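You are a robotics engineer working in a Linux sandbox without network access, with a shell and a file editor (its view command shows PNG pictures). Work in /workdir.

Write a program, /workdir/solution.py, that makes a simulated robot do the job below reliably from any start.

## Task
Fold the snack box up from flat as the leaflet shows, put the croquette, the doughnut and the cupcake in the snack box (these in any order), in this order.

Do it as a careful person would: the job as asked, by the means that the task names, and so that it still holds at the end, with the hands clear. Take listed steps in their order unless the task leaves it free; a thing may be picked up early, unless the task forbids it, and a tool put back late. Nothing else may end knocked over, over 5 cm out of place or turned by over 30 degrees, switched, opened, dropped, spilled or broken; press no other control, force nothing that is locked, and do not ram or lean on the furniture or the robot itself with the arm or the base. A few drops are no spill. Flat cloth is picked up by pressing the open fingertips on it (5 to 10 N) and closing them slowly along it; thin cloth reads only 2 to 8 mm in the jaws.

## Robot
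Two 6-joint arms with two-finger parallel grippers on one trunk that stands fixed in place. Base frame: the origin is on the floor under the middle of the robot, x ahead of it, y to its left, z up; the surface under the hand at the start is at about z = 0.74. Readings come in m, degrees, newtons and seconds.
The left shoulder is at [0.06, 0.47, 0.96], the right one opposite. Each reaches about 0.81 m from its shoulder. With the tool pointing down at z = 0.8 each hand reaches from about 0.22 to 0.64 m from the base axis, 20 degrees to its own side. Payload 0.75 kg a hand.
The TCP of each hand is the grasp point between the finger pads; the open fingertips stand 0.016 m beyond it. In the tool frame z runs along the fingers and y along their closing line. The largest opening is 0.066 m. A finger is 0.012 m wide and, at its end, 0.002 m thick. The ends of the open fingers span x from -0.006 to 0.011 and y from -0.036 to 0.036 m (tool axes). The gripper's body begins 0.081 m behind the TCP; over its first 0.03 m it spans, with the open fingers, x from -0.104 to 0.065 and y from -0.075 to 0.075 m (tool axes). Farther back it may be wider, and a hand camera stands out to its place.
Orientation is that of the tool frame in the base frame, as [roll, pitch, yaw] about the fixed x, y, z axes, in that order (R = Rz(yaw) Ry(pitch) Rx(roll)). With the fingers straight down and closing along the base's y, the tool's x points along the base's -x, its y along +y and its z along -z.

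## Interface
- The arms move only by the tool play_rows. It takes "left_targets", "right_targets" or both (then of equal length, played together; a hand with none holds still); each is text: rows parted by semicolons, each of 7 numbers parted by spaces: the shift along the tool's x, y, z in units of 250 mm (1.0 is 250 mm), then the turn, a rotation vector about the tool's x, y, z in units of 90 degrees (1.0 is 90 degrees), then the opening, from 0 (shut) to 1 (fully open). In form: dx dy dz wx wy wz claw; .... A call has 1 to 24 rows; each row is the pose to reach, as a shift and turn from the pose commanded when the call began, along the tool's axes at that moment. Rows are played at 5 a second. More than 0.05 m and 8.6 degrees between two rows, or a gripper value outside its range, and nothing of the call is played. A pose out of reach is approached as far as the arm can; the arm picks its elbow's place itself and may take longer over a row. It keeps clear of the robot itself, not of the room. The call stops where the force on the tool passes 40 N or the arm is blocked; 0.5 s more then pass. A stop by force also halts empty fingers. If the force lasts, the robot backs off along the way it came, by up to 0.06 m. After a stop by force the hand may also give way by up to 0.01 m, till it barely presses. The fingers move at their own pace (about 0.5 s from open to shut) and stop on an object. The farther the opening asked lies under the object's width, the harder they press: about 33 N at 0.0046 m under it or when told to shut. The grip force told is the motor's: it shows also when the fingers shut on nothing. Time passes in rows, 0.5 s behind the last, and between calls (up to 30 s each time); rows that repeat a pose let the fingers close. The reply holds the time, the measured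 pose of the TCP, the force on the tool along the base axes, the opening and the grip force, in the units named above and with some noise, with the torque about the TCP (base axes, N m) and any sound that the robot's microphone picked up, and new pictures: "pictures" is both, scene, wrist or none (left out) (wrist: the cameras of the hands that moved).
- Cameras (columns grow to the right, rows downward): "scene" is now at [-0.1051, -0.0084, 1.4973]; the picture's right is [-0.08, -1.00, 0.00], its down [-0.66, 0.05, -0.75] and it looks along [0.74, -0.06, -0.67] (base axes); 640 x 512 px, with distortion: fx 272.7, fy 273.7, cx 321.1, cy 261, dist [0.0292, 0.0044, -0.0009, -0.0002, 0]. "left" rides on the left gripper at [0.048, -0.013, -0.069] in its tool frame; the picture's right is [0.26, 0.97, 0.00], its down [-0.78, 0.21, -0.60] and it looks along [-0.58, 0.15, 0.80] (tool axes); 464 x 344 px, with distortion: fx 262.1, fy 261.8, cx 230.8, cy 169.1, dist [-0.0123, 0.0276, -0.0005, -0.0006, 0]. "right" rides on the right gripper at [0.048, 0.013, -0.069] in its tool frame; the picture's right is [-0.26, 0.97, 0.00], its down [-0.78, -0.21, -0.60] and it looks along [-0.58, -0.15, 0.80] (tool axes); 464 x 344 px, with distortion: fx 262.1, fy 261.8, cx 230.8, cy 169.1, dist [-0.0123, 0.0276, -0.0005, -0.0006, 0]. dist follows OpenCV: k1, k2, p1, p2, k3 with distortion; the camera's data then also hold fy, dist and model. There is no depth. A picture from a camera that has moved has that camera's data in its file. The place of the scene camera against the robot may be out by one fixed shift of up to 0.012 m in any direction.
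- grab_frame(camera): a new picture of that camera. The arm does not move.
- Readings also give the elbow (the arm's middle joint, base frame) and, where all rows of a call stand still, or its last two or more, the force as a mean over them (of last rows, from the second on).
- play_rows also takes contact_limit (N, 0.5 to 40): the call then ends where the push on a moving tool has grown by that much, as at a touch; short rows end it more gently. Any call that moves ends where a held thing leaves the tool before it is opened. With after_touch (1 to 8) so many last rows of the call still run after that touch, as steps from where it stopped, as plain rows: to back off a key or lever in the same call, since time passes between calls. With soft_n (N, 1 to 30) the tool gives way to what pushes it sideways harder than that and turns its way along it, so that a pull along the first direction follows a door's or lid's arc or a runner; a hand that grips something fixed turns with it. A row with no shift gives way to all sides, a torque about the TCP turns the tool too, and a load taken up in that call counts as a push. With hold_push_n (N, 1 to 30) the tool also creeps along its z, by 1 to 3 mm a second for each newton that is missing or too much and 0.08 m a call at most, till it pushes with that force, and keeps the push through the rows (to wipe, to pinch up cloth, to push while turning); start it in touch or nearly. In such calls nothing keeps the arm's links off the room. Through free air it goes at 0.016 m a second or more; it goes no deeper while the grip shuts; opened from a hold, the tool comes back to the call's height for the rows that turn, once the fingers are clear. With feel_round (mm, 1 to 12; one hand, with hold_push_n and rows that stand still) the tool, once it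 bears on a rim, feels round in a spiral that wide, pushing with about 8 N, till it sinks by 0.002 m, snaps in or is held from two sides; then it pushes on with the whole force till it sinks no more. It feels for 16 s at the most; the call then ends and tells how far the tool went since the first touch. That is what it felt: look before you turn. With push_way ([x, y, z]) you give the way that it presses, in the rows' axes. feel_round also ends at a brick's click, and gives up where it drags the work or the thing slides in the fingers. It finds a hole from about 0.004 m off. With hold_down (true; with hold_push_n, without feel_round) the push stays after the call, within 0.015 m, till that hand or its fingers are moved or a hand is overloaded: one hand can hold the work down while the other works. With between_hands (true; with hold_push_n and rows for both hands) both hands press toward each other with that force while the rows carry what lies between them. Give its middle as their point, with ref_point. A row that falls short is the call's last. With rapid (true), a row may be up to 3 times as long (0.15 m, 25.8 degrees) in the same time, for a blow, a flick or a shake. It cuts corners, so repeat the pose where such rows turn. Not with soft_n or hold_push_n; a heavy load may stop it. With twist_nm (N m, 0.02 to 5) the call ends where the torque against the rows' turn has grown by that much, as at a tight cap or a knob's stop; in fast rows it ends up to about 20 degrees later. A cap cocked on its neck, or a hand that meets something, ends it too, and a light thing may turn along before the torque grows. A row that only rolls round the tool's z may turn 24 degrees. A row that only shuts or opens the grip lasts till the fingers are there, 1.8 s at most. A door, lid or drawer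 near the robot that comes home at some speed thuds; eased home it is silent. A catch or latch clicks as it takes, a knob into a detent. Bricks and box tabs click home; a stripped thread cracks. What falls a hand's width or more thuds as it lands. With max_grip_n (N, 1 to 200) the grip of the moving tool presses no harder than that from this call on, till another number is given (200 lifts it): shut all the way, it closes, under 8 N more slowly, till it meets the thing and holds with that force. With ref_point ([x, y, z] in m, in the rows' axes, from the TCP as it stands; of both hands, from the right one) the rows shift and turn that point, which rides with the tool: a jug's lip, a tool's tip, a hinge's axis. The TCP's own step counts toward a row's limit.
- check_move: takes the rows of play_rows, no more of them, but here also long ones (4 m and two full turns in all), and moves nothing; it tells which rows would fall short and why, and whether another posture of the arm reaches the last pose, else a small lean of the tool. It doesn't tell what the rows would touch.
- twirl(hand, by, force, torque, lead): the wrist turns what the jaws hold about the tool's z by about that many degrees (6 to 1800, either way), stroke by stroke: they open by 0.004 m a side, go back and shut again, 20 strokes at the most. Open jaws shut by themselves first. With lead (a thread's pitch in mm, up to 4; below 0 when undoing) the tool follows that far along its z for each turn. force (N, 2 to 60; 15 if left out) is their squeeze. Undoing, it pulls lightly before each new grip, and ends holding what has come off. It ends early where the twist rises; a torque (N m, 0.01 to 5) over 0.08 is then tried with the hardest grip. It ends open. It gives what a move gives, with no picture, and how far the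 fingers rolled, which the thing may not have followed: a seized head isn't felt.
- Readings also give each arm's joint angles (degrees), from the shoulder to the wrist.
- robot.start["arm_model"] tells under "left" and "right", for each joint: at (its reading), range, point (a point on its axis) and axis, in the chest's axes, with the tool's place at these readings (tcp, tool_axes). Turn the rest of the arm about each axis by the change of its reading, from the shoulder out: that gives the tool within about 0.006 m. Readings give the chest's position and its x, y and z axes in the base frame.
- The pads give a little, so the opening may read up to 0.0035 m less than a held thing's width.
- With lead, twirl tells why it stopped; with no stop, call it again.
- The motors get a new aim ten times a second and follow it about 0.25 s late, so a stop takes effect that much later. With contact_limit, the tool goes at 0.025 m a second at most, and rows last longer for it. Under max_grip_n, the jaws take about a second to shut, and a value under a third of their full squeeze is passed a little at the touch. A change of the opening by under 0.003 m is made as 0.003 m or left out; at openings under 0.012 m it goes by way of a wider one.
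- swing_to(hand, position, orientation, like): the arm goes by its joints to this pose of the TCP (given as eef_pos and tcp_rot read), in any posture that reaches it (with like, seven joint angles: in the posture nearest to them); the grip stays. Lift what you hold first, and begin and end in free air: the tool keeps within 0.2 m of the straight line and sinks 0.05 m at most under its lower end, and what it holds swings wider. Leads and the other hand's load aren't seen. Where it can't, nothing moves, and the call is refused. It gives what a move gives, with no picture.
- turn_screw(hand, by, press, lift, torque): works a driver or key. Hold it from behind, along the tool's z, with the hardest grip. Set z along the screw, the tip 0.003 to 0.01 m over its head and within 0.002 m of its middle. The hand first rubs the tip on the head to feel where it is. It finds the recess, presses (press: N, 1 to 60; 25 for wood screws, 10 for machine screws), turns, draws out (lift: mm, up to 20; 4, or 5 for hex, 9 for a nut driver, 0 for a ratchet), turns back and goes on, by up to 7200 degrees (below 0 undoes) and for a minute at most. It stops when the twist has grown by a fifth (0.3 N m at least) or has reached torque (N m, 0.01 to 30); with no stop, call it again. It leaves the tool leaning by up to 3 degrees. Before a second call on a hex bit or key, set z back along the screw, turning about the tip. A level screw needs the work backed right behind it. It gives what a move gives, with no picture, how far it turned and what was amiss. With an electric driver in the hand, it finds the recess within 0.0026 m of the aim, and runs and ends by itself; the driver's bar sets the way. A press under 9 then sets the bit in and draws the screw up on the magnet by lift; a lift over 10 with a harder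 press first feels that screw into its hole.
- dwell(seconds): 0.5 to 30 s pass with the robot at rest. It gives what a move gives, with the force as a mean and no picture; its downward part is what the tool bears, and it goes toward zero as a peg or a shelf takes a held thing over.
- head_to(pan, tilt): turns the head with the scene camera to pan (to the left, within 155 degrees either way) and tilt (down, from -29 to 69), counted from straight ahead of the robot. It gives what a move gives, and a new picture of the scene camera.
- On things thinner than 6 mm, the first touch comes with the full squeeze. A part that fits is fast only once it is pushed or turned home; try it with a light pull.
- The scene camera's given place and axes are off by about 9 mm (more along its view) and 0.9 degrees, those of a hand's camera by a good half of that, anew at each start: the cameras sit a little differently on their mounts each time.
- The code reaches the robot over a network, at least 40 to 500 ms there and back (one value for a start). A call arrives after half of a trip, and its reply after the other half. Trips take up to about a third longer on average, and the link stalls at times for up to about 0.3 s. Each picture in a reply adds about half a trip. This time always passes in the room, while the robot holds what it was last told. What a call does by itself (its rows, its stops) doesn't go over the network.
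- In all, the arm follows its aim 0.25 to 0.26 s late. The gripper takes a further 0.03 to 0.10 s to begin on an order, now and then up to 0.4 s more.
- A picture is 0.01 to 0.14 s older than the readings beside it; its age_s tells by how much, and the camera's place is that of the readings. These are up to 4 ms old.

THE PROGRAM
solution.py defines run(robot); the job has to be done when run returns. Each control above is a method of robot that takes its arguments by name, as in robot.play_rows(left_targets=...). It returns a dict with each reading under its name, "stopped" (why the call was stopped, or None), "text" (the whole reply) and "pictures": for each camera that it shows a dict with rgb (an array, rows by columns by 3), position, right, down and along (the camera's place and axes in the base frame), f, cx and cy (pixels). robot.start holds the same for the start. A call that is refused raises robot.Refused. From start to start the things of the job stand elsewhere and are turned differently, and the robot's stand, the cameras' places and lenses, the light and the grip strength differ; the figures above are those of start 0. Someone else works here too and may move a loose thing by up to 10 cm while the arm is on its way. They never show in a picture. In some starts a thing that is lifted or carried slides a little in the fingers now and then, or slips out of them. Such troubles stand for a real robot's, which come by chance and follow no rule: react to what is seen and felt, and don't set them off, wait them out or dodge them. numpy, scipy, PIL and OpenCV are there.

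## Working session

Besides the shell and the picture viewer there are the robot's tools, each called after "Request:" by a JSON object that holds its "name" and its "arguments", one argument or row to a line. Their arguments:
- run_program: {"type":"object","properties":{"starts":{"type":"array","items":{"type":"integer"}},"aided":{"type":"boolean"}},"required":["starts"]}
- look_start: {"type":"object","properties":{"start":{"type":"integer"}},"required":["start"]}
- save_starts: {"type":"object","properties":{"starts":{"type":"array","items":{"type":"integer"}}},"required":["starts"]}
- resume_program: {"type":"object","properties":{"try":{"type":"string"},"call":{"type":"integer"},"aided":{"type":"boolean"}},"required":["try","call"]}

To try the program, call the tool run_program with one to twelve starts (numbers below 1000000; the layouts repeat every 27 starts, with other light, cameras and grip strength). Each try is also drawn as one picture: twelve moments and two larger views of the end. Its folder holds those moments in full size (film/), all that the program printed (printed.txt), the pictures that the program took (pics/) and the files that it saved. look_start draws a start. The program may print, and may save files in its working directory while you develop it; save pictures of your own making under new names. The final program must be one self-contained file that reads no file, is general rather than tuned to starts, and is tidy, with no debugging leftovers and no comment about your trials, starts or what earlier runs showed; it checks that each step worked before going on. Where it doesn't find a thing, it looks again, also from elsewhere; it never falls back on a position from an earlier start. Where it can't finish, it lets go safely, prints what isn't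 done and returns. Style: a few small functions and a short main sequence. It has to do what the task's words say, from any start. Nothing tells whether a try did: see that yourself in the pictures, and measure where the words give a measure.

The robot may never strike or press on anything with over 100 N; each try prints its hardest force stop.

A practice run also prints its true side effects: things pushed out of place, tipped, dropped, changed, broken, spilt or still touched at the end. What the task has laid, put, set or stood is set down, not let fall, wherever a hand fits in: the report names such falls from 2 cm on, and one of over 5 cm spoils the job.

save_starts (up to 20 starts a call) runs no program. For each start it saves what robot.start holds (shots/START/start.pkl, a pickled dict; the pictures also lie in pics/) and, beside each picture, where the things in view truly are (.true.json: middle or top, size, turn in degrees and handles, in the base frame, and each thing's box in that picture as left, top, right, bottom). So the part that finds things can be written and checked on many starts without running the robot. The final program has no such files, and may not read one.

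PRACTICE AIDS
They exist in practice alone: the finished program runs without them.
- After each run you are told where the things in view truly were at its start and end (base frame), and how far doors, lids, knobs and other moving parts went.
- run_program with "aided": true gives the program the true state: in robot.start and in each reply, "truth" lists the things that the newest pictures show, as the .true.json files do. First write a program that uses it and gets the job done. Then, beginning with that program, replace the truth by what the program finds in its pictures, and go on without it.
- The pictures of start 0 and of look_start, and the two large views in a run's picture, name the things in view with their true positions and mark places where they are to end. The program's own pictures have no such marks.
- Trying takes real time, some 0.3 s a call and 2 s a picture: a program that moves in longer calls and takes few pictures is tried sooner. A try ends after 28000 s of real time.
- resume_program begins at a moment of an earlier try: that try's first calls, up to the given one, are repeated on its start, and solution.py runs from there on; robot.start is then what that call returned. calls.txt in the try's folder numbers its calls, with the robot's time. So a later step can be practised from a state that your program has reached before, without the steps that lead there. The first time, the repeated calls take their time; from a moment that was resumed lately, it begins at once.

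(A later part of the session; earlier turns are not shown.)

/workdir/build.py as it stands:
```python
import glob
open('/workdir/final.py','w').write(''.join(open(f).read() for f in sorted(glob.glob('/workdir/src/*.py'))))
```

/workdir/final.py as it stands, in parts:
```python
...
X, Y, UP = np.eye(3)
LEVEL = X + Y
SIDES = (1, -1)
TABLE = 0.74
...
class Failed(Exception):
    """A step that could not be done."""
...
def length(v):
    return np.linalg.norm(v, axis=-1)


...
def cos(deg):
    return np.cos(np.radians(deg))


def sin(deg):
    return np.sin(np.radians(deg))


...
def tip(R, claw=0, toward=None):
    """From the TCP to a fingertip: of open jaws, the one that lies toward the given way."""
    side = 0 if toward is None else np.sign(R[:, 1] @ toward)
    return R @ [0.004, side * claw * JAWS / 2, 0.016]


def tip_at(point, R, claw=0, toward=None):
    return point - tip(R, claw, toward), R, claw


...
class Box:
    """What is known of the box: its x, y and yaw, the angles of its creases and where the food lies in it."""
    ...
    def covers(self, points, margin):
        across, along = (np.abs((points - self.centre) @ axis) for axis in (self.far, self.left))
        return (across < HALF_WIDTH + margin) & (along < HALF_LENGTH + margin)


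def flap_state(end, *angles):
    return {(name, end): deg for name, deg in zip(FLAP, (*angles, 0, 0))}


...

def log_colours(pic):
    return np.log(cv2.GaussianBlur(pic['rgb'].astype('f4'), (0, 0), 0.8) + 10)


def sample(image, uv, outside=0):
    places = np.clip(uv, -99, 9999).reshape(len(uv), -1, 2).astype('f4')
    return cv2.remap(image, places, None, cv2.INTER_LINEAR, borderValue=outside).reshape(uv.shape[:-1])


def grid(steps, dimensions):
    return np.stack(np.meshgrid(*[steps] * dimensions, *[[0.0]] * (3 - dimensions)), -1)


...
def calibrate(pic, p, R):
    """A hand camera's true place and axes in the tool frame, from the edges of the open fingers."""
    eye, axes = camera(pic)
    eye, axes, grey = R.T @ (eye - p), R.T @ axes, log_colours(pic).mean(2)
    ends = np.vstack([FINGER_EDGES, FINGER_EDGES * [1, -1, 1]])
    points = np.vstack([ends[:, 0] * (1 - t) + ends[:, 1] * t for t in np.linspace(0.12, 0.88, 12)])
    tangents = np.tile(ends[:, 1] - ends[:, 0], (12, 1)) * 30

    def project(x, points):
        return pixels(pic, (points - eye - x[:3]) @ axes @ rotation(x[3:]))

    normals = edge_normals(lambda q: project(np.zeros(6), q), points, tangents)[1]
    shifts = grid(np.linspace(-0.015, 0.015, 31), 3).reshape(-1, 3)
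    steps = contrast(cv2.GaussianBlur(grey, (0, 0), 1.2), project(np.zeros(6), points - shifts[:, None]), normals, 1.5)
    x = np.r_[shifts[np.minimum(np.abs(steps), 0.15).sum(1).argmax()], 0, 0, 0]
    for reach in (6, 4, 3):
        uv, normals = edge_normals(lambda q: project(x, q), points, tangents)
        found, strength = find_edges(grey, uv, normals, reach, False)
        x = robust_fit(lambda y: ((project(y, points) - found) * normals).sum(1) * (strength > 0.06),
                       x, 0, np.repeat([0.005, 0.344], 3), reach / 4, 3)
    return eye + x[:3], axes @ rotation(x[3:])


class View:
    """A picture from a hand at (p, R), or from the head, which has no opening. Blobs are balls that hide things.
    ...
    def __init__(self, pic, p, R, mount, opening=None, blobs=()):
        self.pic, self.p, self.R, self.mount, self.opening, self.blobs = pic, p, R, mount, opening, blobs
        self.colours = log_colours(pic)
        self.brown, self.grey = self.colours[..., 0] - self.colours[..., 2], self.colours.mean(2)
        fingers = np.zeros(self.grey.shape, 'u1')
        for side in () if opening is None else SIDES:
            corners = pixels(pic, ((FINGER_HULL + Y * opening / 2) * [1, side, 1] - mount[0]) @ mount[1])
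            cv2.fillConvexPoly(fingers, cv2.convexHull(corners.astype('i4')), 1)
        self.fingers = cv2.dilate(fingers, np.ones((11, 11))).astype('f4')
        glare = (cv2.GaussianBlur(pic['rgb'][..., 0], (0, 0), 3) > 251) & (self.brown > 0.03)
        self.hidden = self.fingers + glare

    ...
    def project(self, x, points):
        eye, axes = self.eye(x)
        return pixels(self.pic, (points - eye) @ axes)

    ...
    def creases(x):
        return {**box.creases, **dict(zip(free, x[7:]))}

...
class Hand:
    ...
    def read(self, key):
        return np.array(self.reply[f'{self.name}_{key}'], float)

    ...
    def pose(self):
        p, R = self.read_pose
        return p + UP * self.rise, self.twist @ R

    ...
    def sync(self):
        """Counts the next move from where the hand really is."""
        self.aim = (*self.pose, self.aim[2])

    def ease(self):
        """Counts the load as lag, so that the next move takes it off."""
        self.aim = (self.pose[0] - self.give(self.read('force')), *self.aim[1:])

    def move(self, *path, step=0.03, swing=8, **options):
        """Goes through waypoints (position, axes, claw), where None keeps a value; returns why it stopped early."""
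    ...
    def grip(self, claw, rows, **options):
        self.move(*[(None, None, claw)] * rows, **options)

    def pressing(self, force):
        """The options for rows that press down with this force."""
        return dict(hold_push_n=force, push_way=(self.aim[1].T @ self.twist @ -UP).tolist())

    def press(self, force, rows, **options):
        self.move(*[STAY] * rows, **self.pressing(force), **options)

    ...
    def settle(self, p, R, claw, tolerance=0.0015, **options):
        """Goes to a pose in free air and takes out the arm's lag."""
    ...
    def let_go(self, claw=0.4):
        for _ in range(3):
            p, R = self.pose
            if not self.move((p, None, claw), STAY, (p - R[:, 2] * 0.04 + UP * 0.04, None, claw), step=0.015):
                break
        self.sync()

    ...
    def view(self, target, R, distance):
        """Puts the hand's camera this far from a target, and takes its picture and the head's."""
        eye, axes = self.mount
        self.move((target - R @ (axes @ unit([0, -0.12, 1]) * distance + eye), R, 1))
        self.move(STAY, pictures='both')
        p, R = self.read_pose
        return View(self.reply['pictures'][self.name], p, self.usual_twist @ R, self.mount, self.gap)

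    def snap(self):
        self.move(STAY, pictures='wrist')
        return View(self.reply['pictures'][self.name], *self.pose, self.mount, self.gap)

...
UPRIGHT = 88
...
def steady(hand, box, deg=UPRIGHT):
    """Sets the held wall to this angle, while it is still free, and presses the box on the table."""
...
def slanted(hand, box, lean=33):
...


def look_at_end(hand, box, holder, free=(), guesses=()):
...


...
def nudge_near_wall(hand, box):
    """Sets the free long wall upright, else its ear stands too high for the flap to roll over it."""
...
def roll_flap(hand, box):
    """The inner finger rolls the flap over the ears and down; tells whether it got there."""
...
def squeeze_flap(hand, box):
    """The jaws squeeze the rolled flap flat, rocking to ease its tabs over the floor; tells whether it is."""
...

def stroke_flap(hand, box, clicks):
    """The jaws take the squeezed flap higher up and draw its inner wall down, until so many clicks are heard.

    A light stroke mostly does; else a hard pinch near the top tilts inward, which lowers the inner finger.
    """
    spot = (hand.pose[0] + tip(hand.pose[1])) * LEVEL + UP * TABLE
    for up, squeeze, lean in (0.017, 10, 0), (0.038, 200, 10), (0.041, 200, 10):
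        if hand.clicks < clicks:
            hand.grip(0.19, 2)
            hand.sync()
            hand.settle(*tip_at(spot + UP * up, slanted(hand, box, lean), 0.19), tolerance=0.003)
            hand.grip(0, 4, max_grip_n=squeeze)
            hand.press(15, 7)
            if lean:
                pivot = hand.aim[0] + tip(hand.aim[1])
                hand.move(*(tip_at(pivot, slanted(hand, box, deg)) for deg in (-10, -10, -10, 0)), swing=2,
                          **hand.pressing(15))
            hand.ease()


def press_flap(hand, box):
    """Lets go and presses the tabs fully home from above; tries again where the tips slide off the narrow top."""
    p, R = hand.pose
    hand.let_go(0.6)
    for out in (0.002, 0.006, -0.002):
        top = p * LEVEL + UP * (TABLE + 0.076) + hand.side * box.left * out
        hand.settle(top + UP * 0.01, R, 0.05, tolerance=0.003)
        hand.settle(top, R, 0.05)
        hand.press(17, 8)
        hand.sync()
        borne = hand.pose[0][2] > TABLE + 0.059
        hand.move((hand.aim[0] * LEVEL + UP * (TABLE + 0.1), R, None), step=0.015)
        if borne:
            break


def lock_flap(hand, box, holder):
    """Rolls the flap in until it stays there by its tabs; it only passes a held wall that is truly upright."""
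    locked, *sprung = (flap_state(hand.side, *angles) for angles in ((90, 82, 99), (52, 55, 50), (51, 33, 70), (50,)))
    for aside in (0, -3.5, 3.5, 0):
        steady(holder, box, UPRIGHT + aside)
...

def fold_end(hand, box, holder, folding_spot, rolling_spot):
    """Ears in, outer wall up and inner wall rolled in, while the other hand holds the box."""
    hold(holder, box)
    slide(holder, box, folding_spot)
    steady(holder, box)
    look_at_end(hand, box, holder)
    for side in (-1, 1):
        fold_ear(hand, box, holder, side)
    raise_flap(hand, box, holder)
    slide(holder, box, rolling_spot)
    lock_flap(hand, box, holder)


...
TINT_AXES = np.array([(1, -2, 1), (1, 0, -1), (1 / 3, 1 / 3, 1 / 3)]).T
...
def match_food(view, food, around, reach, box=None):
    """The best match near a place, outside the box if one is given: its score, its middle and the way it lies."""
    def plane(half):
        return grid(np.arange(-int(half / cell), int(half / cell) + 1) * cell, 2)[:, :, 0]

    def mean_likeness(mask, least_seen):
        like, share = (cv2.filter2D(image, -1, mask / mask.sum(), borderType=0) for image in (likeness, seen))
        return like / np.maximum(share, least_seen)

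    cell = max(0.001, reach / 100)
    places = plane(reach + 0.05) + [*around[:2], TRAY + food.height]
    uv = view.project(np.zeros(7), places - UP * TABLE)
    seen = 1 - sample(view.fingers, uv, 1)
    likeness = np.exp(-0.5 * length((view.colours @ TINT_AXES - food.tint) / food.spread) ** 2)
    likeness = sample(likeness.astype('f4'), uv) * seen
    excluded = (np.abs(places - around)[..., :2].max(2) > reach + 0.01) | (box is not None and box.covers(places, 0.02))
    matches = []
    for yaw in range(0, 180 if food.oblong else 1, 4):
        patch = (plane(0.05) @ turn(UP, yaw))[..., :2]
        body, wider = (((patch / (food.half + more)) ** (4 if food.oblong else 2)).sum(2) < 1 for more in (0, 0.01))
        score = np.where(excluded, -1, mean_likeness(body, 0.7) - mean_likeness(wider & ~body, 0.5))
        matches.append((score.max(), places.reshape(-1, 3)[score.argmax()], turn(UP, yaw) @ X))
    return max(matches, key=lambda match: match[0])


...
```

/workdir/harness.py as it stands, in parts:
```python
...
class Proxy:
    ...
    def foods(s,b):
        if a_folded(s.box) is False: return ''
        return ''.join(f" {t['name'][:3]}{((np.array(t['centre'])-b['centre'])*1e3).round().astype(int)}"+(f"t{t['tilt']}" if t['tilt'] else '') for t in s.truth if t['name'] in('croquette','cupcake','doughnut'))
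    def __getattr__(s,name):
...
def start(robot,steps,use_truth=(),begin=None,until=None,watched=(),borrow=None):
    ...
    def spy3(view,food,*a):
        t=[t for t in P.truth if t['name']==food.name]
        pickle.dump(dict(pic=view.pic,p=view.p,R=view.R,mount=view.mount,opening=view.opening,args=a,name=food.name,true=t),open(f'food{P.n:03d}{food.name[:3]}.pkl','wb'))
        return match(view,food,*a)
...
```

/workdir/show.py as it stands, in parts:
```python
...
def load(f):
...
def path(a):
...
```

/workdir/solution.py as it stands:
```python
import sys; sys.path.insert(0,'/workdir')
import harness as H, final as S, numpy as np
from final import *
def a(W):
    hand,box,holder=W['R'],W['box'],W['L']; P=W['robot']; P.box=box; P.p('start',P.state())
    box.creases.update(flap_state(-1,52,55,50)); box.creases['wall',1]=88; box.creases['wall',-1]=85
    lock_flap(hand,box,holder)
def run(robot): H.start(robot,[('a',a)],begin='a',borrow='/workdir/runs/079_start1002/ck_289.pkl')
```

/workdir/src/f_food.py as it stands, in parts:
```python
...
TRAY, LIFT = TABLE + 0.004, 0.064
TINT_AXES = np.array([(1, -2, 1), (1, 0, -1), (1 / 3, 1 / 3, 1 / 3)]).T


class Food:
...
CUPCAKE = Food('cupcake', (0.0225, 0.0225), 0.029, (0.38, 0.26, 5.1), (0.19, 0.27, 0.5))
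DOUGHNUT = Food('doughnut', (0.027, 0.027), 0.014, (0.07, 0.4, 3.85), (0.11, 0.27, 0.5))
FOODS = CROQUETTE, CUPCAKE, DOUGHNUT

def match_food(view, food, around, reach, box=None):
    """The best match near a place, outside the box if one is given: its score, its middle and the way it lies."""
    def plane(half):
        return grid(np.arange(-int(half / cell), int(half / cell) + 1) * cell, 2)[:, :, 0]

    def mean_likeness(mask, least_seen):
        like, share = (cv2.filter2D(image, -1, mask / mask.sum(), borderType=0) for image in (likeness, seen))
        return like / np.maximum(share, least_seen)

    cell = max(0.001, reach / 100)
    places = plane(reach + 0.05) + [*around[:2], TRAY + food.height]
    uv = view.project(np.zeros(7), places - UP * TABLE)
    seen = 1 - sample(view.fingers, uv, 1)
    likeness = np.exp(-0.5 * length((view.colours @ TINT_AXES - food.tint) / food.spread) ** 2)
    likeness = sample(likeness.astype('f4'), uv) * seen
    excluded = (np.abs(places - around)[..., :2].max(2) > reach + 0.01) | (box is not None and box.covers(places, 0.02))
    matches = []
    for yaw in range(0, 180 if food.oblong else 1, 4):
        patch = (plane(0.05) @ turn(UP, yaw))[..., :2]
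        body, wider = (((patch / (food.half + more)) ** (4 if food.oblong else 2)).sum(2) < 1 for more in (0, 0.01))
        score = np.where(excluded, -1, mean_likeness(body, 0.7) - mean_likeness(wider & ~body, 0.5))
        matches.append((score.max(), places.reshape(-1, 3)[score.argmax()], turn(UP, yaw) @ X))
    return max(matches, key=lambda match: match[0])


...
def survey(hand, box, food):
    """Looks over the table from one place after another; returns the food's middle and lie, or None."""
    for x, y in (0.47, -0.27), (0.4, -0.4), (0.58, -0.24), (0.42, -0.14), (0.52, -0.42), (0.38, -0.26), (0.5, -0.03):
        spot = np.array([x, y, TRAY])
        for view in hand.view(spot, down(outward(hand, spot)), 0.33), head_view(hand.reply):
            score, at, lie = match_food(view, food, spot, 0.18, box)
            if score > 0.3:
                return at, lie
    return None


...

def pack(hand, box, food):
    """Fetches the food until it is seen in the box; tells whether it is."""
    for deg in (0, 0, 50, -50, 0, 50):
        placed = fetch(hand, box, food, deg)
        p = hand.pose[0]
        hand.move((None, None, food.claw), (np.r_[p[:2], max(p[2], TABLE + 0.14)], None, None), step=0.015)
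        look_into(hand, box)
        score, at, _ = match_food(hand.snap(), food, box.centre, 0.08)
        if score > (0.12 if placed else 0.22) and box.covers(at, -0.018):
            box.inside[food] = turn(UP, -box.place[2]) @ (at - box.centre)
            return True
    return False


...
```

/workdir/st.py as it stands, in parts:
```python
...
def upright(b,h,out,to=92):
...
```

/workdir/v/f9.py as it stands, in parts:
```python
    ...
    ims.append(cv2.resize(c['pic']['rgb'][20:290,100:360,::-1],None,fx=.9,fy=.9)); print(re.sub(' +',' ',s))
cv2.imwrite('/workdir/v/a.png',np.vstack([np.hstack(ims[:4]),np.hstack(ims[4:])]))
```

```bash
cd /workdir && python3 - <<'E'
s=open('src/e_ends.py').read()
a=s.index('def stroke_flap'); b=s.index("def fold_end")
s=s[:a]+'''def stroke_flap(hand, box, clicks):
    """The jaws take the squeezed flap higher up and draw its inner wall down, until so many clicks are heard.

    A light stroke mostly does; else a hard pinch near the top tilts inward, which lowers the inner finger.
    """
    def leaning(deg, claw):
        return tip_at(hand.aim[0] + tip(hand.aim[1]), slanted(hand, box, deg), claw)

    spot = (hand.pose[0] + tip(hand.pose[1])) * LEVEL + UP * TABLE
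    for up, squeeze, lean in (0.017, 7, 0), (0.038, 200, 10), (0.041, 200, 10):
        if hand.clicks >= clicks:
            break
        hand.grip(0.19, 2)
        hand.sync()
        hand.settle(*tip_at(spot + UP * up, slanted(hand, box, 0), 0.19), tolerance=0.003)
        hand.move(leaning(lean, 0.19), swing=4)
        hand.grip(0, 6, max_grip_n=squeeze)
        hand.press(17, 7)
        if lean:
            hand.move(*(leaning(deg, 0) for deg in (-lean, -lean, -lean, 0)), swing=2, **hand.pressing(15))
        hand.ease()


def press_flap(hand, box, p, R, clicks):
    """Presses the tabs fully home from above p; tries again where the fingertips slide off the narrow top."""
    for out in (0.001, 0.005, -0.003):
        top = p * LEVEL + UP * (TABLE + 0.076) + hand.side * box.left * out
        hand.settle(top + UP * 0.012, R, 0.05, tolerance=0.003)
        hand.settle(top, R, 0.05)
        hand.press(17, 8)
        p_low = hand.pose[0]
        hand.ease()
        hand.move((p_low * LEVEL + UP * (TABLE + 0.11), R, None), step=0.015)
        if p_low[2] > TABLE + 0.059 and hand.clicks >= clicks:
            break


def lock_flap(hand, box, holder):
    """Rolls the flap in until it stays there by its tabs; it only passes a held wall that is truly upright."""
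    locked, *sprung = (flap_state(hand.side, *angles) for angles in ((90, 82, 99), (52, 55, 60), (51, 33, 70), (50,)))
    for aside in (0, 2, -2, 0):
        steady(holder, box, UPRIGHT + aside)
        look_at_end(hand, box, holder, [('outer', hand.side)])
        if not box.rigid:
            nudge_near_wall(hand, box)
        clicks = hand.clicks + 2
        squeezed = roll_flap(hand, box) and squeeze_flap(hand, box)
        if squeezed:
            stroke_flap(hand, box, clicks)
        pinch = hand.pose
        hand.let_go(1)
        box.creases.update(locked if squeezed else sprung[0])
        look_at_end(hand, box, holder, guesses=[locked, *sprung, flap_state(hand.side, 35, 55)])
        if box.creases['inner', hand.side] > 90:
            box.creases.update({('wall', 1): 90, ('wall', -1): 88, **{('ear', s, hand.side): 90 for s in SIDES}})
            return press_flap(hand, box, *pinch, clicks)
    raise Failed('an end wall does not lock')


'''+s[b:]
s=s.replace("p_low","lowest")
open('src/e_ends.py','w').write(s)
E
python3 build.py; ls runs/079_start1024/food*dou*; python3 - <<'E'
import pickle,glob,sys,cv2,numpy as np
sys.path.insert(0,'/workdir')
import final as S
ims=[]
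for f in sorted(glob.glob('/workdir/runs/079_start1024/food*dou.pkl')):
    d=pickle.load(open(f,'rb'))
    if len(d['args'])==2 and d['args'][1]==0.08:
        v=S.View(d['pic'],d['p'],d['R'],d['mount'],d['opening'])
        sc,at,_=S.match_food(v,S.DOUGHNUT,*d['args'])
        t=np.array(d['true'][0]['centre']) if d['true'] else None
        uv=v.project(np.zeros(7),t-S.UP*S.TABLE).astype(int)
        ring=[v.project(np.zeros(7),t-S.UP*S.TABLE+0.017*np.array([np.cos(a),np.sin(a),.4])).astype(int) for a in np.linspace(0,6.28,12)]
        T=(v.colours@S.TINT_AXES)
        print(f[-14:],round(sc,2),((at-t)*1e3).round(),np.median([T[y,x] for x,y in ring],0).round(2))
        ims.append(d['pic']['rgb'][...,::-1])
cv2.imwrite('/tmp/a.png',cv2.resize(ims[0],None,fx=2,fy=2))
E
```

```text
runs/079_start1024/food529dou.pkl
runs/079_start1024/food531dou.pkl
runs/079_start1024/food566dou.pkl
runs/079_start1024/food568dou.pkl
runs/079_start1024/food571dou.pkl
runs/079_start1024/food574dou.pkl
runs/079_start1024/food602dou.pkl
runs/079_start1024/food609dou.pkl
runs/079_start1024/food611dou.pkl
runs/079_start1024/food613dou.pkl
runs/079_start1024/food615dou.pkl
runs/079_start1024/food617dou.pkl
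runs/079_start1024/food619dou.pkl
runs/079_start1024/food621dou.pkl
runs/079_start1024/food625dou.pkl
runs/079_start1024/food631dou.pkl
runs/079_start1024/food633dou.pkl
runs/079_start1024/food635dou.pkl
runs/079_start1024/food637dou.pkl
runs/079_start1024/food639dou.pkl
runs/079_start1024/food641dou.pkl
runs/079_start1024/food643dou.pkl
runs/079_start1024/food647dou.pkl
runs/079_start1024/food653dou.pkl
runs/079_start1024/food655dou.pkl
runs/079_start1024/food657dou.pkl
runs/079_start1024/food659dou.pkl
runs/079_start1024/food661dou.pkl
runs/079_start1024/food663dou.pkl
runs/079_start1024/food665dou.pkl
runs/079_start1024/food669dou.pkl
runs/079_start1024/food675dou.pkl
runs/079_start1024/food677dou.pkl
runs/079_start1024/food679dou.pkl
runs/079_start1024/food681dou.pkl
runs/079_start1024/food683dou.pkl
runs/079_start1024/food685dou.pkl
runs/079_start1024/food687dou.pkl
runs/079_start1024/food691dou.pkl
runs/079_start1024/food697dou.pkl
runs/079_start1024/food699dou.pkl
runs/079_start1024/food701dou.pkl
runs/079_start1024/food703dou.pkl
runs/079_start1024/food705dou.pkl
runs/079_start1024/food707dou.pkl
runs/079_start1024/food709dou.pkl
runs/079_start1024/food713dou.pkl
food602dou.pkl 0.28 [-111.   56.    3.] [0.08 0.25 3.93]
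food625dou.pkl 0.25 [-109.   54.    3.] [0.09 0.19 4.19]
food647dou.pkl 0.25 [-109.   55.    3.] [0.07 0.22 4.08]
food669dou.pkl 0.27 [-111.   55.    3.] [0.08 0.23 4.09]
food691dou.pkl 0.26 [-108.   54.    3.] [0.08 0.21 4.07]
food713dou.pkl 0.25 [-110.   55.    3.] [0.09 0.23 3.93]
```

View /tmp/a.png

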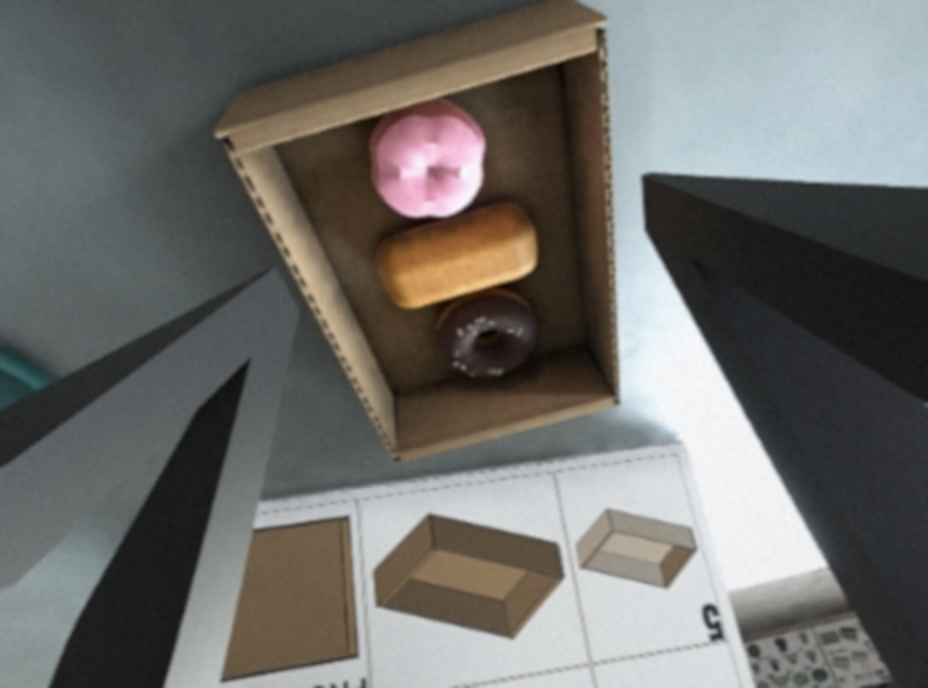

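```bash
cd /workdir && cat > v/inbox.py <<'E'
import pickle,glob,sys,cv2,numpy as np,os
sys.path.insert(0,'/workdir')
import final as S
np.set_printoptions(precision=2,suppress=True)
def cases():
    for r in sorted(glob.glob('/workdir/runs/07[5-9]_start*')+glob.glob('/workdir/runs/09*_start*')):
        seen=set()
        for f in sorted(glob.glob(r+'/food*.pkl')):
            d=pickle.load(open(f,'rb'))
            if len(d['args'])>=2 and np.isscalar(d['args'][1]) and abs(d['args'][1]-0.08)<1e-6 and d['name'] not in seen:
                n=int(os.path.basename(f)[4:7]); lk=[g for g in glob.glob(r+'/look*.pkl') if int(g[-7:-4])<=n]
                b=pickle.load(open(max(lk),'rb'))['b']
                if b is None: continue
                seen.add(d['name'])
                yield r[-12:],d,S.Box([*d['args'][0][:2],b['yaw']+90])
if __name__=='__main__':
  for r,d,box in cases():
    v=S.View(d['pic'],d['p'],d['R'],d['mount'],d['opening']); T=v.colours@S.TINT_AXES
    if d['name']=='doughnut' and d['true']:
        t=np.array(d['true'][0]['centre'])
        sc,at,_=S.match_food(v,S.DOUGHNUT,t,0.01)
        ring=lambda c,rad,h:np.median([T[y,x] for x,y in [v.project(np.zeros(7),c-S.UP*S.TABLE+np.array([rad*np.cos(a),rad*np.sin(a),h])).astype(int) for a in np.linspace(0,6.28,16)]],0)
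        fl=np.median([ring(at+box.far*s*.045,.006,-.012) for s in (1,-1)],0)
        print(r,round(sc,2),ring(at,.017,.006),fl)
E
python3 v/inbox.py
```

```text
s/075_start1 0.55 [0.03 0.44 4.17] [-0.2   0.65  4.16]
/075_start10 0.57 [0.05 0.44 4.24] [-0.16  0.57  4.17]
s/075_start2 0.45 [0.07 0.24 4.18] [-0.13  0.47  4.08]
s/075_start3 0.46 [0.1  0.34 3.84] [-0.1   0.5   3.86]
s/075_start4 0.21 [0.11 0.23 4.33] [-0.07  0.52  4.  ]
s/075_start5 0.31 [0.08 0.32 4.65] [-0.12  0.75  3.92]
s/075_start6 0.42 [0.08 0.3  3.76] [-0.12  0.51  3.69]
s/075_start8 0.5 [0.06 0.4  3.87] [-0.14  0.55  3.84]
s/076_start0 0.37 [0.09 0.43 4.45] [-0.12  0.71  4.08]
/076_start13 0.39 [0.06 0.22 4.06] [-0.14  0.4   4.04]
/076_start14 0.52 [0.04 0.36 4.27] [-0.14  0.68  3.77]
/076_start15 0.57 [0.06 0.49 3.96] [-0.18  0.61  3.92]
s/076_start7 0.55 [0.02 0.45 4.03] [-0.18  0.6   4.09]
s/076_start9 0.42 [0.09 0.34 4.19] [-0.12  0.53  4.17]
/077_start11 0.44 [0.1  0.42 4.19] [-0.12  0.56  4.32]
/077_start12 0.51 [0.11 0.36 4.05] [-0.12  0.58  3.77]
/077_start16 0.56 [0.1  0.43 3.89] [-0.13  0.57  3.9 ]
/077_start17 0.42 [0.08 0.34 4.33] [-0.12  0.57  4.15]
/077_start18 0.22 [0.12 0.24 4.19] [-0.08  0.41  4.12]
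/077_start19 0.35 [0.11 0.31 4.25] [-0.12  0.53  4.12]
/077_start20 0.42 [0.03 0.29 4.31] [-0.14  0.49  4.25]
/077_start22 0.34 [0.08 0.35 4.35] [-0.11  0.5   4.29]
79_start1002 0.5 [0.03 0.32 3.91] [-0.17  0.56  3.72]
79_start1024 0.21 [0.07 0.17 4.25] [-0.08  0.47  3.98]
```

```bash
cd /workdir && python3 - <<'E'
s=open('src/f_food.py').read()
s=s.replace('''def match_food(view, food, around, reach, box=None):
    """The best match near a place, outside the box if one is given: its score, its middle and the way it lies."""''','''def match_food(view, food, around, reach, allowed=lambda places: True):
    """The best match among the allowed places around a point: its score, its middle and the way it lies."""''')
s=s.replace("    excluded = (np.abs(places - around)[..., :2].max(2) > reach + 0.01) | (box is not None and box.covers(places, 0.02))\n","    possible = (np.abs(places - around)[..., :2].max(2) < reach + 0.01) & allowed(places)\n")
s=s.replace("score = np.where(excluded, -1, mean_likeness(body, 0.7) - mean_likeness(wider & ~body, 0.5))","score = np.where(possible, mean_likeness(body, 0.7) - mean_likeness(wider & ~body, 0.5), -1)")
s=s.replace("match_food(view, food, spot, 0.18, box)","match_food(view, food, spot, 0.18, lambda places: ~box.covers(places, 0.02))")
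s=s.replace('''match_food(hand.snap(), food, box.centre, 0.08)
        if score > (0.12 if placed else 0.22) and box.covers(at, -0.018):''','''match_food(hand.snap(), food, box.centre, 0.08, lambda places: box.covers(places, -0.024))
        if score > (0.12 if placed else 0.22):''')
open('src/f_food.py','w').write(s)
s=open('harness.py').read()
s=s.replace("opening=view.opening,args=a,name","opening=view.opening,args=a[:2],name")
open('harness.py','w').write(s)
E
python3 build.py; cat > v/inbox2.py <<'E'
import sys; sys.path.insert(0,'/workdir/v')
from inbox import *
import collections
out=collections.defaultdict(list)
order=['croquette','cupcake','doughnut']
for r,d,box in cases():
    v=S.View(d['pic'],d['p'],d['R'],d['mount'],d['opening'])
    for f in S.FOODS:
        sc,at,_=S.match_food(v,f,box.centre,0.08,lambda p:box.covers(p,-.024))
        present=order.index(f.name)<=order.index(d['name'])
        out[f.name,present].append(round(float(sc),2))
        if f.name==d['name'] and d['true'] and np.linalg.norm((at-d['true'][0]['centre'])[:2])>.016: print(r,f.name,sc,(at-d['true'][0]['centre'])*1e3)
for k,v in sorted(out.items()): print(k,sorted(v)[:8] if k[1] else sorted(v)[-12:])
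E
python3 v/inbox2.py
```

```text
s/075_start4 croquette 0.36687863 [ 1.64 17.25  1.  ]
s/075_start4 doughnut 0.22897197 [ 1.96 25.02  3.  ]
s/076_start7 doughnut 0.55331635 [-9.86 13.26  3.  ]
/077_start16 cupcake 0.0030427717 [-117.89  321.41   10.  ]
/077_start18 doughnut 0.2598424 [-114.38   54.28    3.  ]
/077_start19 croquette 0.030550916 [-27.24 231.75   0.  ]
('croquette', True) [0.03, 0.29, 0.32, 0.33, 0.33, 0.34, 0.35, 0.35]
('cupcake', False) [0.0, 0.0, 0.01, 0.01, 0.01, 0.01, 0.01, 0.01, 0.01, 0.01, 0.01, 0.01]
('cupcake', True) [0.0, 0.5, 0.53, 0.53, 0.53, 0.53, 0.53, 0.54]
('doughnut', False) [0.11, 0.11, 0.11, 0.12, 0.14, 0.14, 0.14, 0.14, 0.15, 0.17, 0.19, 0.23]
('doughnut', True) [0.21, 0.23, 0.26, 0.31, 0.34, 0.35, 0.37, 0.39]
```

```bash
cd /workdir && cat > v/inbox3.py <<'E'
import sys; sys.path.insert(0,'/workdir/v')
from inbox import *
import collections,copy
order=['croquette','cupcake','doughnut']
C=[(r,d,box,S.View(d['pic'],d['p'],d['R'],d['mount'],d['opening'])) for r,d,box in cases()]
def card(v,box):
    pts=S.grid(np.linspace(-.09,.09,37),2).reshape(-1,3)+box.centre; pts=pts[box.covers(pts,-.012)]
    uv=v.project(np.zeros(7),pts-S.UP*S.TABLE)
    T=(v.colours@S.TINT_AXES).astype('f4')
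    return np.array([np.median(S.sample(np.ascontiguousarray(T[...,i]),uv)) for i in range(3)])
K=[card(v,box) for r,d,box,v in C]
print(np.mean(K,0),np.std(K,0))
for name,rel,spread in (('abs',None,(.11,.27,.5)),('abs2',None,(.09,.27,.5)),('a',(.2,-.2,.05),(.1,.27,.5)),('b',(.22,-.2,.05),(.09,.25,.4)),('c',(.24,-.2,.1),(.1,.25,.4))):
    P=[];A=[];bad=0
    for (r,d,box,v),k in zip(C,K):
        f=copy.copy(S.DOUGHNUT); f.spread=spread
        if rel: f.tint=k+rel
        elif name=='abs2': f.tint=(.1,.35,4.15)
        sc,at,_=S.match_food(v,f,box.centre,0.08,lambda p:box.covers(p,-.024))
        (P if d['name']=='doughnut' else A).append(round(float(sc),2))
        bad+=d['name']=='doughnut' and np.linalg.norm((at-d['true'][0]['centre'])[:2])>.03
    print(name,sorted(P)[:5],sorted(A)[-5:],bad)
E
python3 v/inbox3.py
```

```text
[-0.12  0.55  4.22] [0.03 0.08 0.19]
abs [0.21, 0.23, 0.26, 0.31, 0.34] [0.14, 0.15, 0.17, 0.19, 0.23] 1
abs2 [0.34, 0.36, 0.38, 0.38, 0.39] [0.07, 0.07, 0.08, 0.13, 0.17] 0
a [0.34, 0.42, 0.42, 0.46, 0.48] [0.09, 0.09, 0.09, 0.09, 0.11] 0
b [0.29, 0.32, 0.34, 0.37, 0.42] [0.07, 0.07, 0.07, 0.07, 0.08] 0
c [0.27, 0.29, 0.29, 0.32, 0.36] [0.06, 0.07, 0.07, 0.08, 0.08] 0
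```

```bash
cd /workdir && python3 - <<'E'
s=open('src/f_food.py').read()
s=s.replace("TINT_AXES = np.array([(1, -2, 1), (1, 0, -1), (1 / 3, 1 / 3, 1 / 3)]).T\n","TINT_AXES = np.array([(1, -2, 1), (1, 0, -1), (1 / 3, 1 / 3, 1 / 3)]).T\nCARD_COLOUR = np.array([4.28, 4.04, 3.68])\n")
s=s.replace('''def pack(hand, box, food):''','''def match_inside(view, box, food):
    """The best match on the box's floor, with the picture's colour cast taken out by the card's own colour."""
    floor = grid(np.linspace(-0.09, 0.09, 37), 2).reshape(-1, 3) + box.centre
    uv = view.project(np.zeros(7), floor[box.covers(floor, -0.012)] - UP * TABLE)
    view.colours = view.colours + CARD_COLOUR - [np.median(sample(part, uv)) for part in cv2.split(view.colours)]
    return match_food(view, food, box.centre, 0.08, lambda places: box.covers(places, -0.024))


def pack(hand, box, food):''')
s=s.replace('''match_food(hand.snap(), food, box.centre, 0.08, lambda places: box.covers(places, -0.024))
        if score > (0.12 if placed else 0.22):''','''match_inside(hand.snap(), box, food)
        if score > (0.15 if placed else 0.25):''')
open('src/f_food.py','w').write(s)
s=open('v/inbox2.py').read()
s=s.replace("    v=S.View(d['pic'],d['p'],d['R'],d['mount'],d['opening'])\n    for f in S.FOODS:\n","    for f in S.FOODS:\n        v=S.View(d['pic'],d['p'],d['R'],d['mount'],d['opening'])\n").replace("S.match_food(v,f,box.centre,0.08,lambda p:box.covers(p,-.024))","S.match_inside(v,box,f)")
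s+='''
E=[]
for r in sorted(glob.glob('/workdir/runs/07[5-9]_start*')):
    fs=sorted(glob.glob(r+'/food*.pkl'))
    if not fs: continue
    n=int(os.path.basename(fs[0])[4:7]); d=pickle.load(open(max(g for g in glob.glob(r+'/look*.pkl') if int(g[-7:-4])<=n),'rb'))
    if d['b']: E.append([S.match_inside(S.View(d['pic'],d['p'],d['R'],d['mount'],d['opening']),S.Box([*d['b']['centre'][:2],d['b']['yaw']+90]),f)[0] for f in S.FOODS])
print('empty',np.sort(E,0)[-3:].T)
'''
open('v/inbox2.py','w').write(s)
E
python3 build.py; python3 v/inbox2.py
```

```text
/077_start16 cupcake 0.0022811564 [-117.89  321.41   10.  ]
/077_start19 croquette 0.031888045 [-95.24 259.75   0.  ]
('croquette', True) [0.03, 0.24, 0.26, 0.27, 0.3, 0.32, 0.33, 0.41]
('cupcake', False) [0.0, 0.0, 0.0, 0.0, 0.0, 0.0, 0.01, 0.01, 0.01, 0.01, 0.01, 0.03]
('cupcake', True) [0.0, 0.4, 0.48, 0.5, 0.53, 0.54, 0.56, 0.56]
('doughnut', False) [0.13, 0.13, 0.13, 0.13, 0.14, 0.15, 0.15, 0.16, 0.16, 0.18, 0.19, 0.24]
('doughnut', True) [0.2, 0.31, 0.36, 0.46, 0.47, 0.47, 0.48, 0.49]
empty [[0.07 0.07 0.1 ]
 [0.   0.   0.  ]
 [0.08 0.08 0.08]]
```

```bash
cd /workdir && cat > v/tray.py <<'E'
import sys; sys.path.insert(0,'/workdir/v')
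from inbox import *
import copy
D=[pickle.load(open(f,'rb')) for f in sorted(glob.glob('/workdir/runs/07[5-9]_start*/food*dou.pkl')) if '1024' not in f or int(f[-10:-7])<590]
D=[d for d in D if d['true'] and abs(d['args'][1]-.08)>1e-6 and d['true'][0]['centre'][1]<-.12]
V=[S.View(d['pic'],d['p'],d['R'],d['mount'],d['opening']) for d in D]
for tint,spread in (((.07,.4,3.85),(.11,.27,.5)),((.08,.38,4.05),(.11,.27,.5)),((.08,.38,4.15),(.1,.27,.55))):
    f=copy.copy(S.DOUGHNUT); f.tint=tint; f.spread=spread; P=[];A=[];Er=[]
    for d,v in zip(D,V):
        t=np.array(d['true'][0]['centre'])
        if np.abs(t-d['args'][0])[:2].max()>d['args'][1]: continue
        sc,at,_=S.match_food(v,f,*d['args'][:2],lambda p:S.length((p-t)[...,:2])<.03); P.append(round(float(sc),2)); Er.append(S.length((at-t)[:2]))
        A.append(round(float(S.match_food(v,f,*d['args'][:2],lambda p:(S.length((p-t)[...,:2])>.05)&(p[...,1]<-.1))[0]),2))
    print(tint,len(P),sorted(P)[:8],np.median(P),sorted(A)[-6:],np.mean(Er))
E
python3 v/tray.py
```

```text
(0.07, 0.4, 3.85) 111 [0.03, 0.13, 0.17, 0.22, 0.28, 0.29, 0.3, 0.33] 0.46 [0.07, 0.07, 0.08, 0.09, 0.1, 0.13] 0.007992547485056692
(0.08, 0.38, 4.05) 111 [0.03, 0.17, 0.17, 0.26, 0.29, 0.3, 0.33, 0.34] 0.51 [0.07, 0.09, 0.09, 0.1, 0.11, 0.12] 0.007767163383459782
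(0.08, 0.38, 4.15) 111 [0.03, 0.17, 0.19, 0.28, 0.28, 0.3, 0.33, 0.36] 0.53 [0.07, 0.09, 0.09, 0.09, 0.1, 0.12] 0.007777762008634708
```

```bash
cd /workdir && sed -i "s/(0.07, 0.4, 3.85), (0.11, 0.27, 0.5))/(0.08, 0.38, 4.15), (0.1, 0.27, 0.55))/; s/CARD_COLOUR = np.array(\[4.28, 4.04, 3.68\])/CARD_COLOUR = np.array([4.41, 4.19, 3.85])/" src/f_food.py && python3 build.py && python3 v/inbox2.py
```

```text
/077_start16 cupcake 0.0041397726 [-117.89  321.41   10.  ]
/077_start19 croquette 0.028286919 [-27.24 239.75   0.  ]
('croquette', True) [0.03, 0.25, 0.25, 0.27, 0.31, 0.34, 0.35, 0.36]
('cupcake', False) [0.0, 0.0, 0.0, 0.0, 0.0, 0.01, 0.01, 0.01, 0.01, 0.01, 0.01, 0.04]
('cupcake', True) [0.0, 0.31, 0.41, 0.42, 0.5, 0.52, 0.55, 0.56]
('doughnut', False) [0.1, 0.1, 0.1, 0.1, 0.11, 0.12, 0.12, 0.12, 0.12, 0.13, 0.15, 0.23]
('doughnut', True) [0.23, 0.31, 0.43, 0.44, 0.47, 0.49, 0.52, 0.53]
empty [[0.07 0.08 0.09]
 [0.   0.01 0.01]
 [0.05 0.06 0.07]]
```

```bash
cd /workdir && python3 - <<'E'
s=open('src/f_food.py').read()
s=s.replace("TINT_AXES = np.array([(1, -2, 1), (1, 0, -1), (1 / 3, 1 / 3, 1 / 3)]).T\nCARD_COLOUR = np.array([4.41, 4.19, 3.85])\n","CARD_TINT = np.array([-0.12, 0.57, 4.15])\n")
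s=s.replace("(view.colours @ TINT_AXES - food.tint)","(view.tints - food.tint)")
s=s.replace("    view.colours = view.colours + CARD_COLOUR - [np.median(sample(part, uv)) for part in cv2.split(view.colours)]","    view.tints += CARD_TINT - [np.median(sample(part, uv)) for part in cv2.split(view.tints)]")
open('src/f_food.py','w').write(s)
s=open('src/b_pictures.py').read()
s=s.replace("""        self.colours = log_colours(pic)
        self.brown, self.grey = self.colours[..., 0] - self.colours[..., 2], self.colours.mean(2)
""","""        self.tints = tints(pic)
        _, self.brown, self.grey = cv2.split(self.tints)
""")
s=s.replace("""def log_colours(pic):
    return np.log(cv2.GaussianBlur(pic['rgb'].astype('f4'), (0, 0), 0.8) + 10)
""","""def tints(pic):
    \"\"\"How pink, how brown and how bright each pixel is, on log scales.\"\"\"
    red, green, blue = cv2.split(np.log(cv2.GaussianBlur(pic['rgb'].astype('f4'), (0, 0), 0.8) + 10))
    return cv2.merge([red - 2 * green + blue, red - blue, (red + green + blue) / 3])
""")
s=s.replace("log_colours(pic).mean(2)","tints(pic)[..., 2].copy()")
open('src/b_pictures.py','w').write(s)
E
python3 build.py && grep -n "log_colours\|\.colours\|TINT_AXES" final.py; python3 v/inbox2.py
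```

```text
/077_start16 cupcake 0.0032668677 [-117.89  321.41   10.  ]
/077_start19 croquette 0.029078186 [-27.24 239.75   0.  ]
('croquette', True) [0.03, 0.3, 0.32, 0.33, 0.34, 0.35, 0.36, 0.41]
('cupcake', False) [0.0, 0.0, 0.0, 0.0, 0.0, 0.0, 0.01, 0.01, 0.01, 0.01, 0.01, 0.01]
('cupcake', True) [0.0, 0.52, 0.53, 0.55, 0.56, 0.56, 0.56, 0.57]
('doughnut', False) [0.08, 0.09, 0.09, 0.09, 0.09, 0.09, 0.09, 0.09, 0.09, 0.09, 0.1, 0.11]
('doughnut', True) [0.33, 0.46, 0.47, 0.48, 0.49, 0.52, 0.53, 0.54]
empty [[0.06 0.07 0.09]
 [0.01 0.01 0.01]
 [0.05 0.06 0.06]]
```

```bash
cd /workdir && python3 build.py && wc final.py && cp final.py solution.py && awk '{ if (length($0)>130) c++ } END {print c+0}' final.py
```

```text
 1336  7984 59407 final.py
0
```

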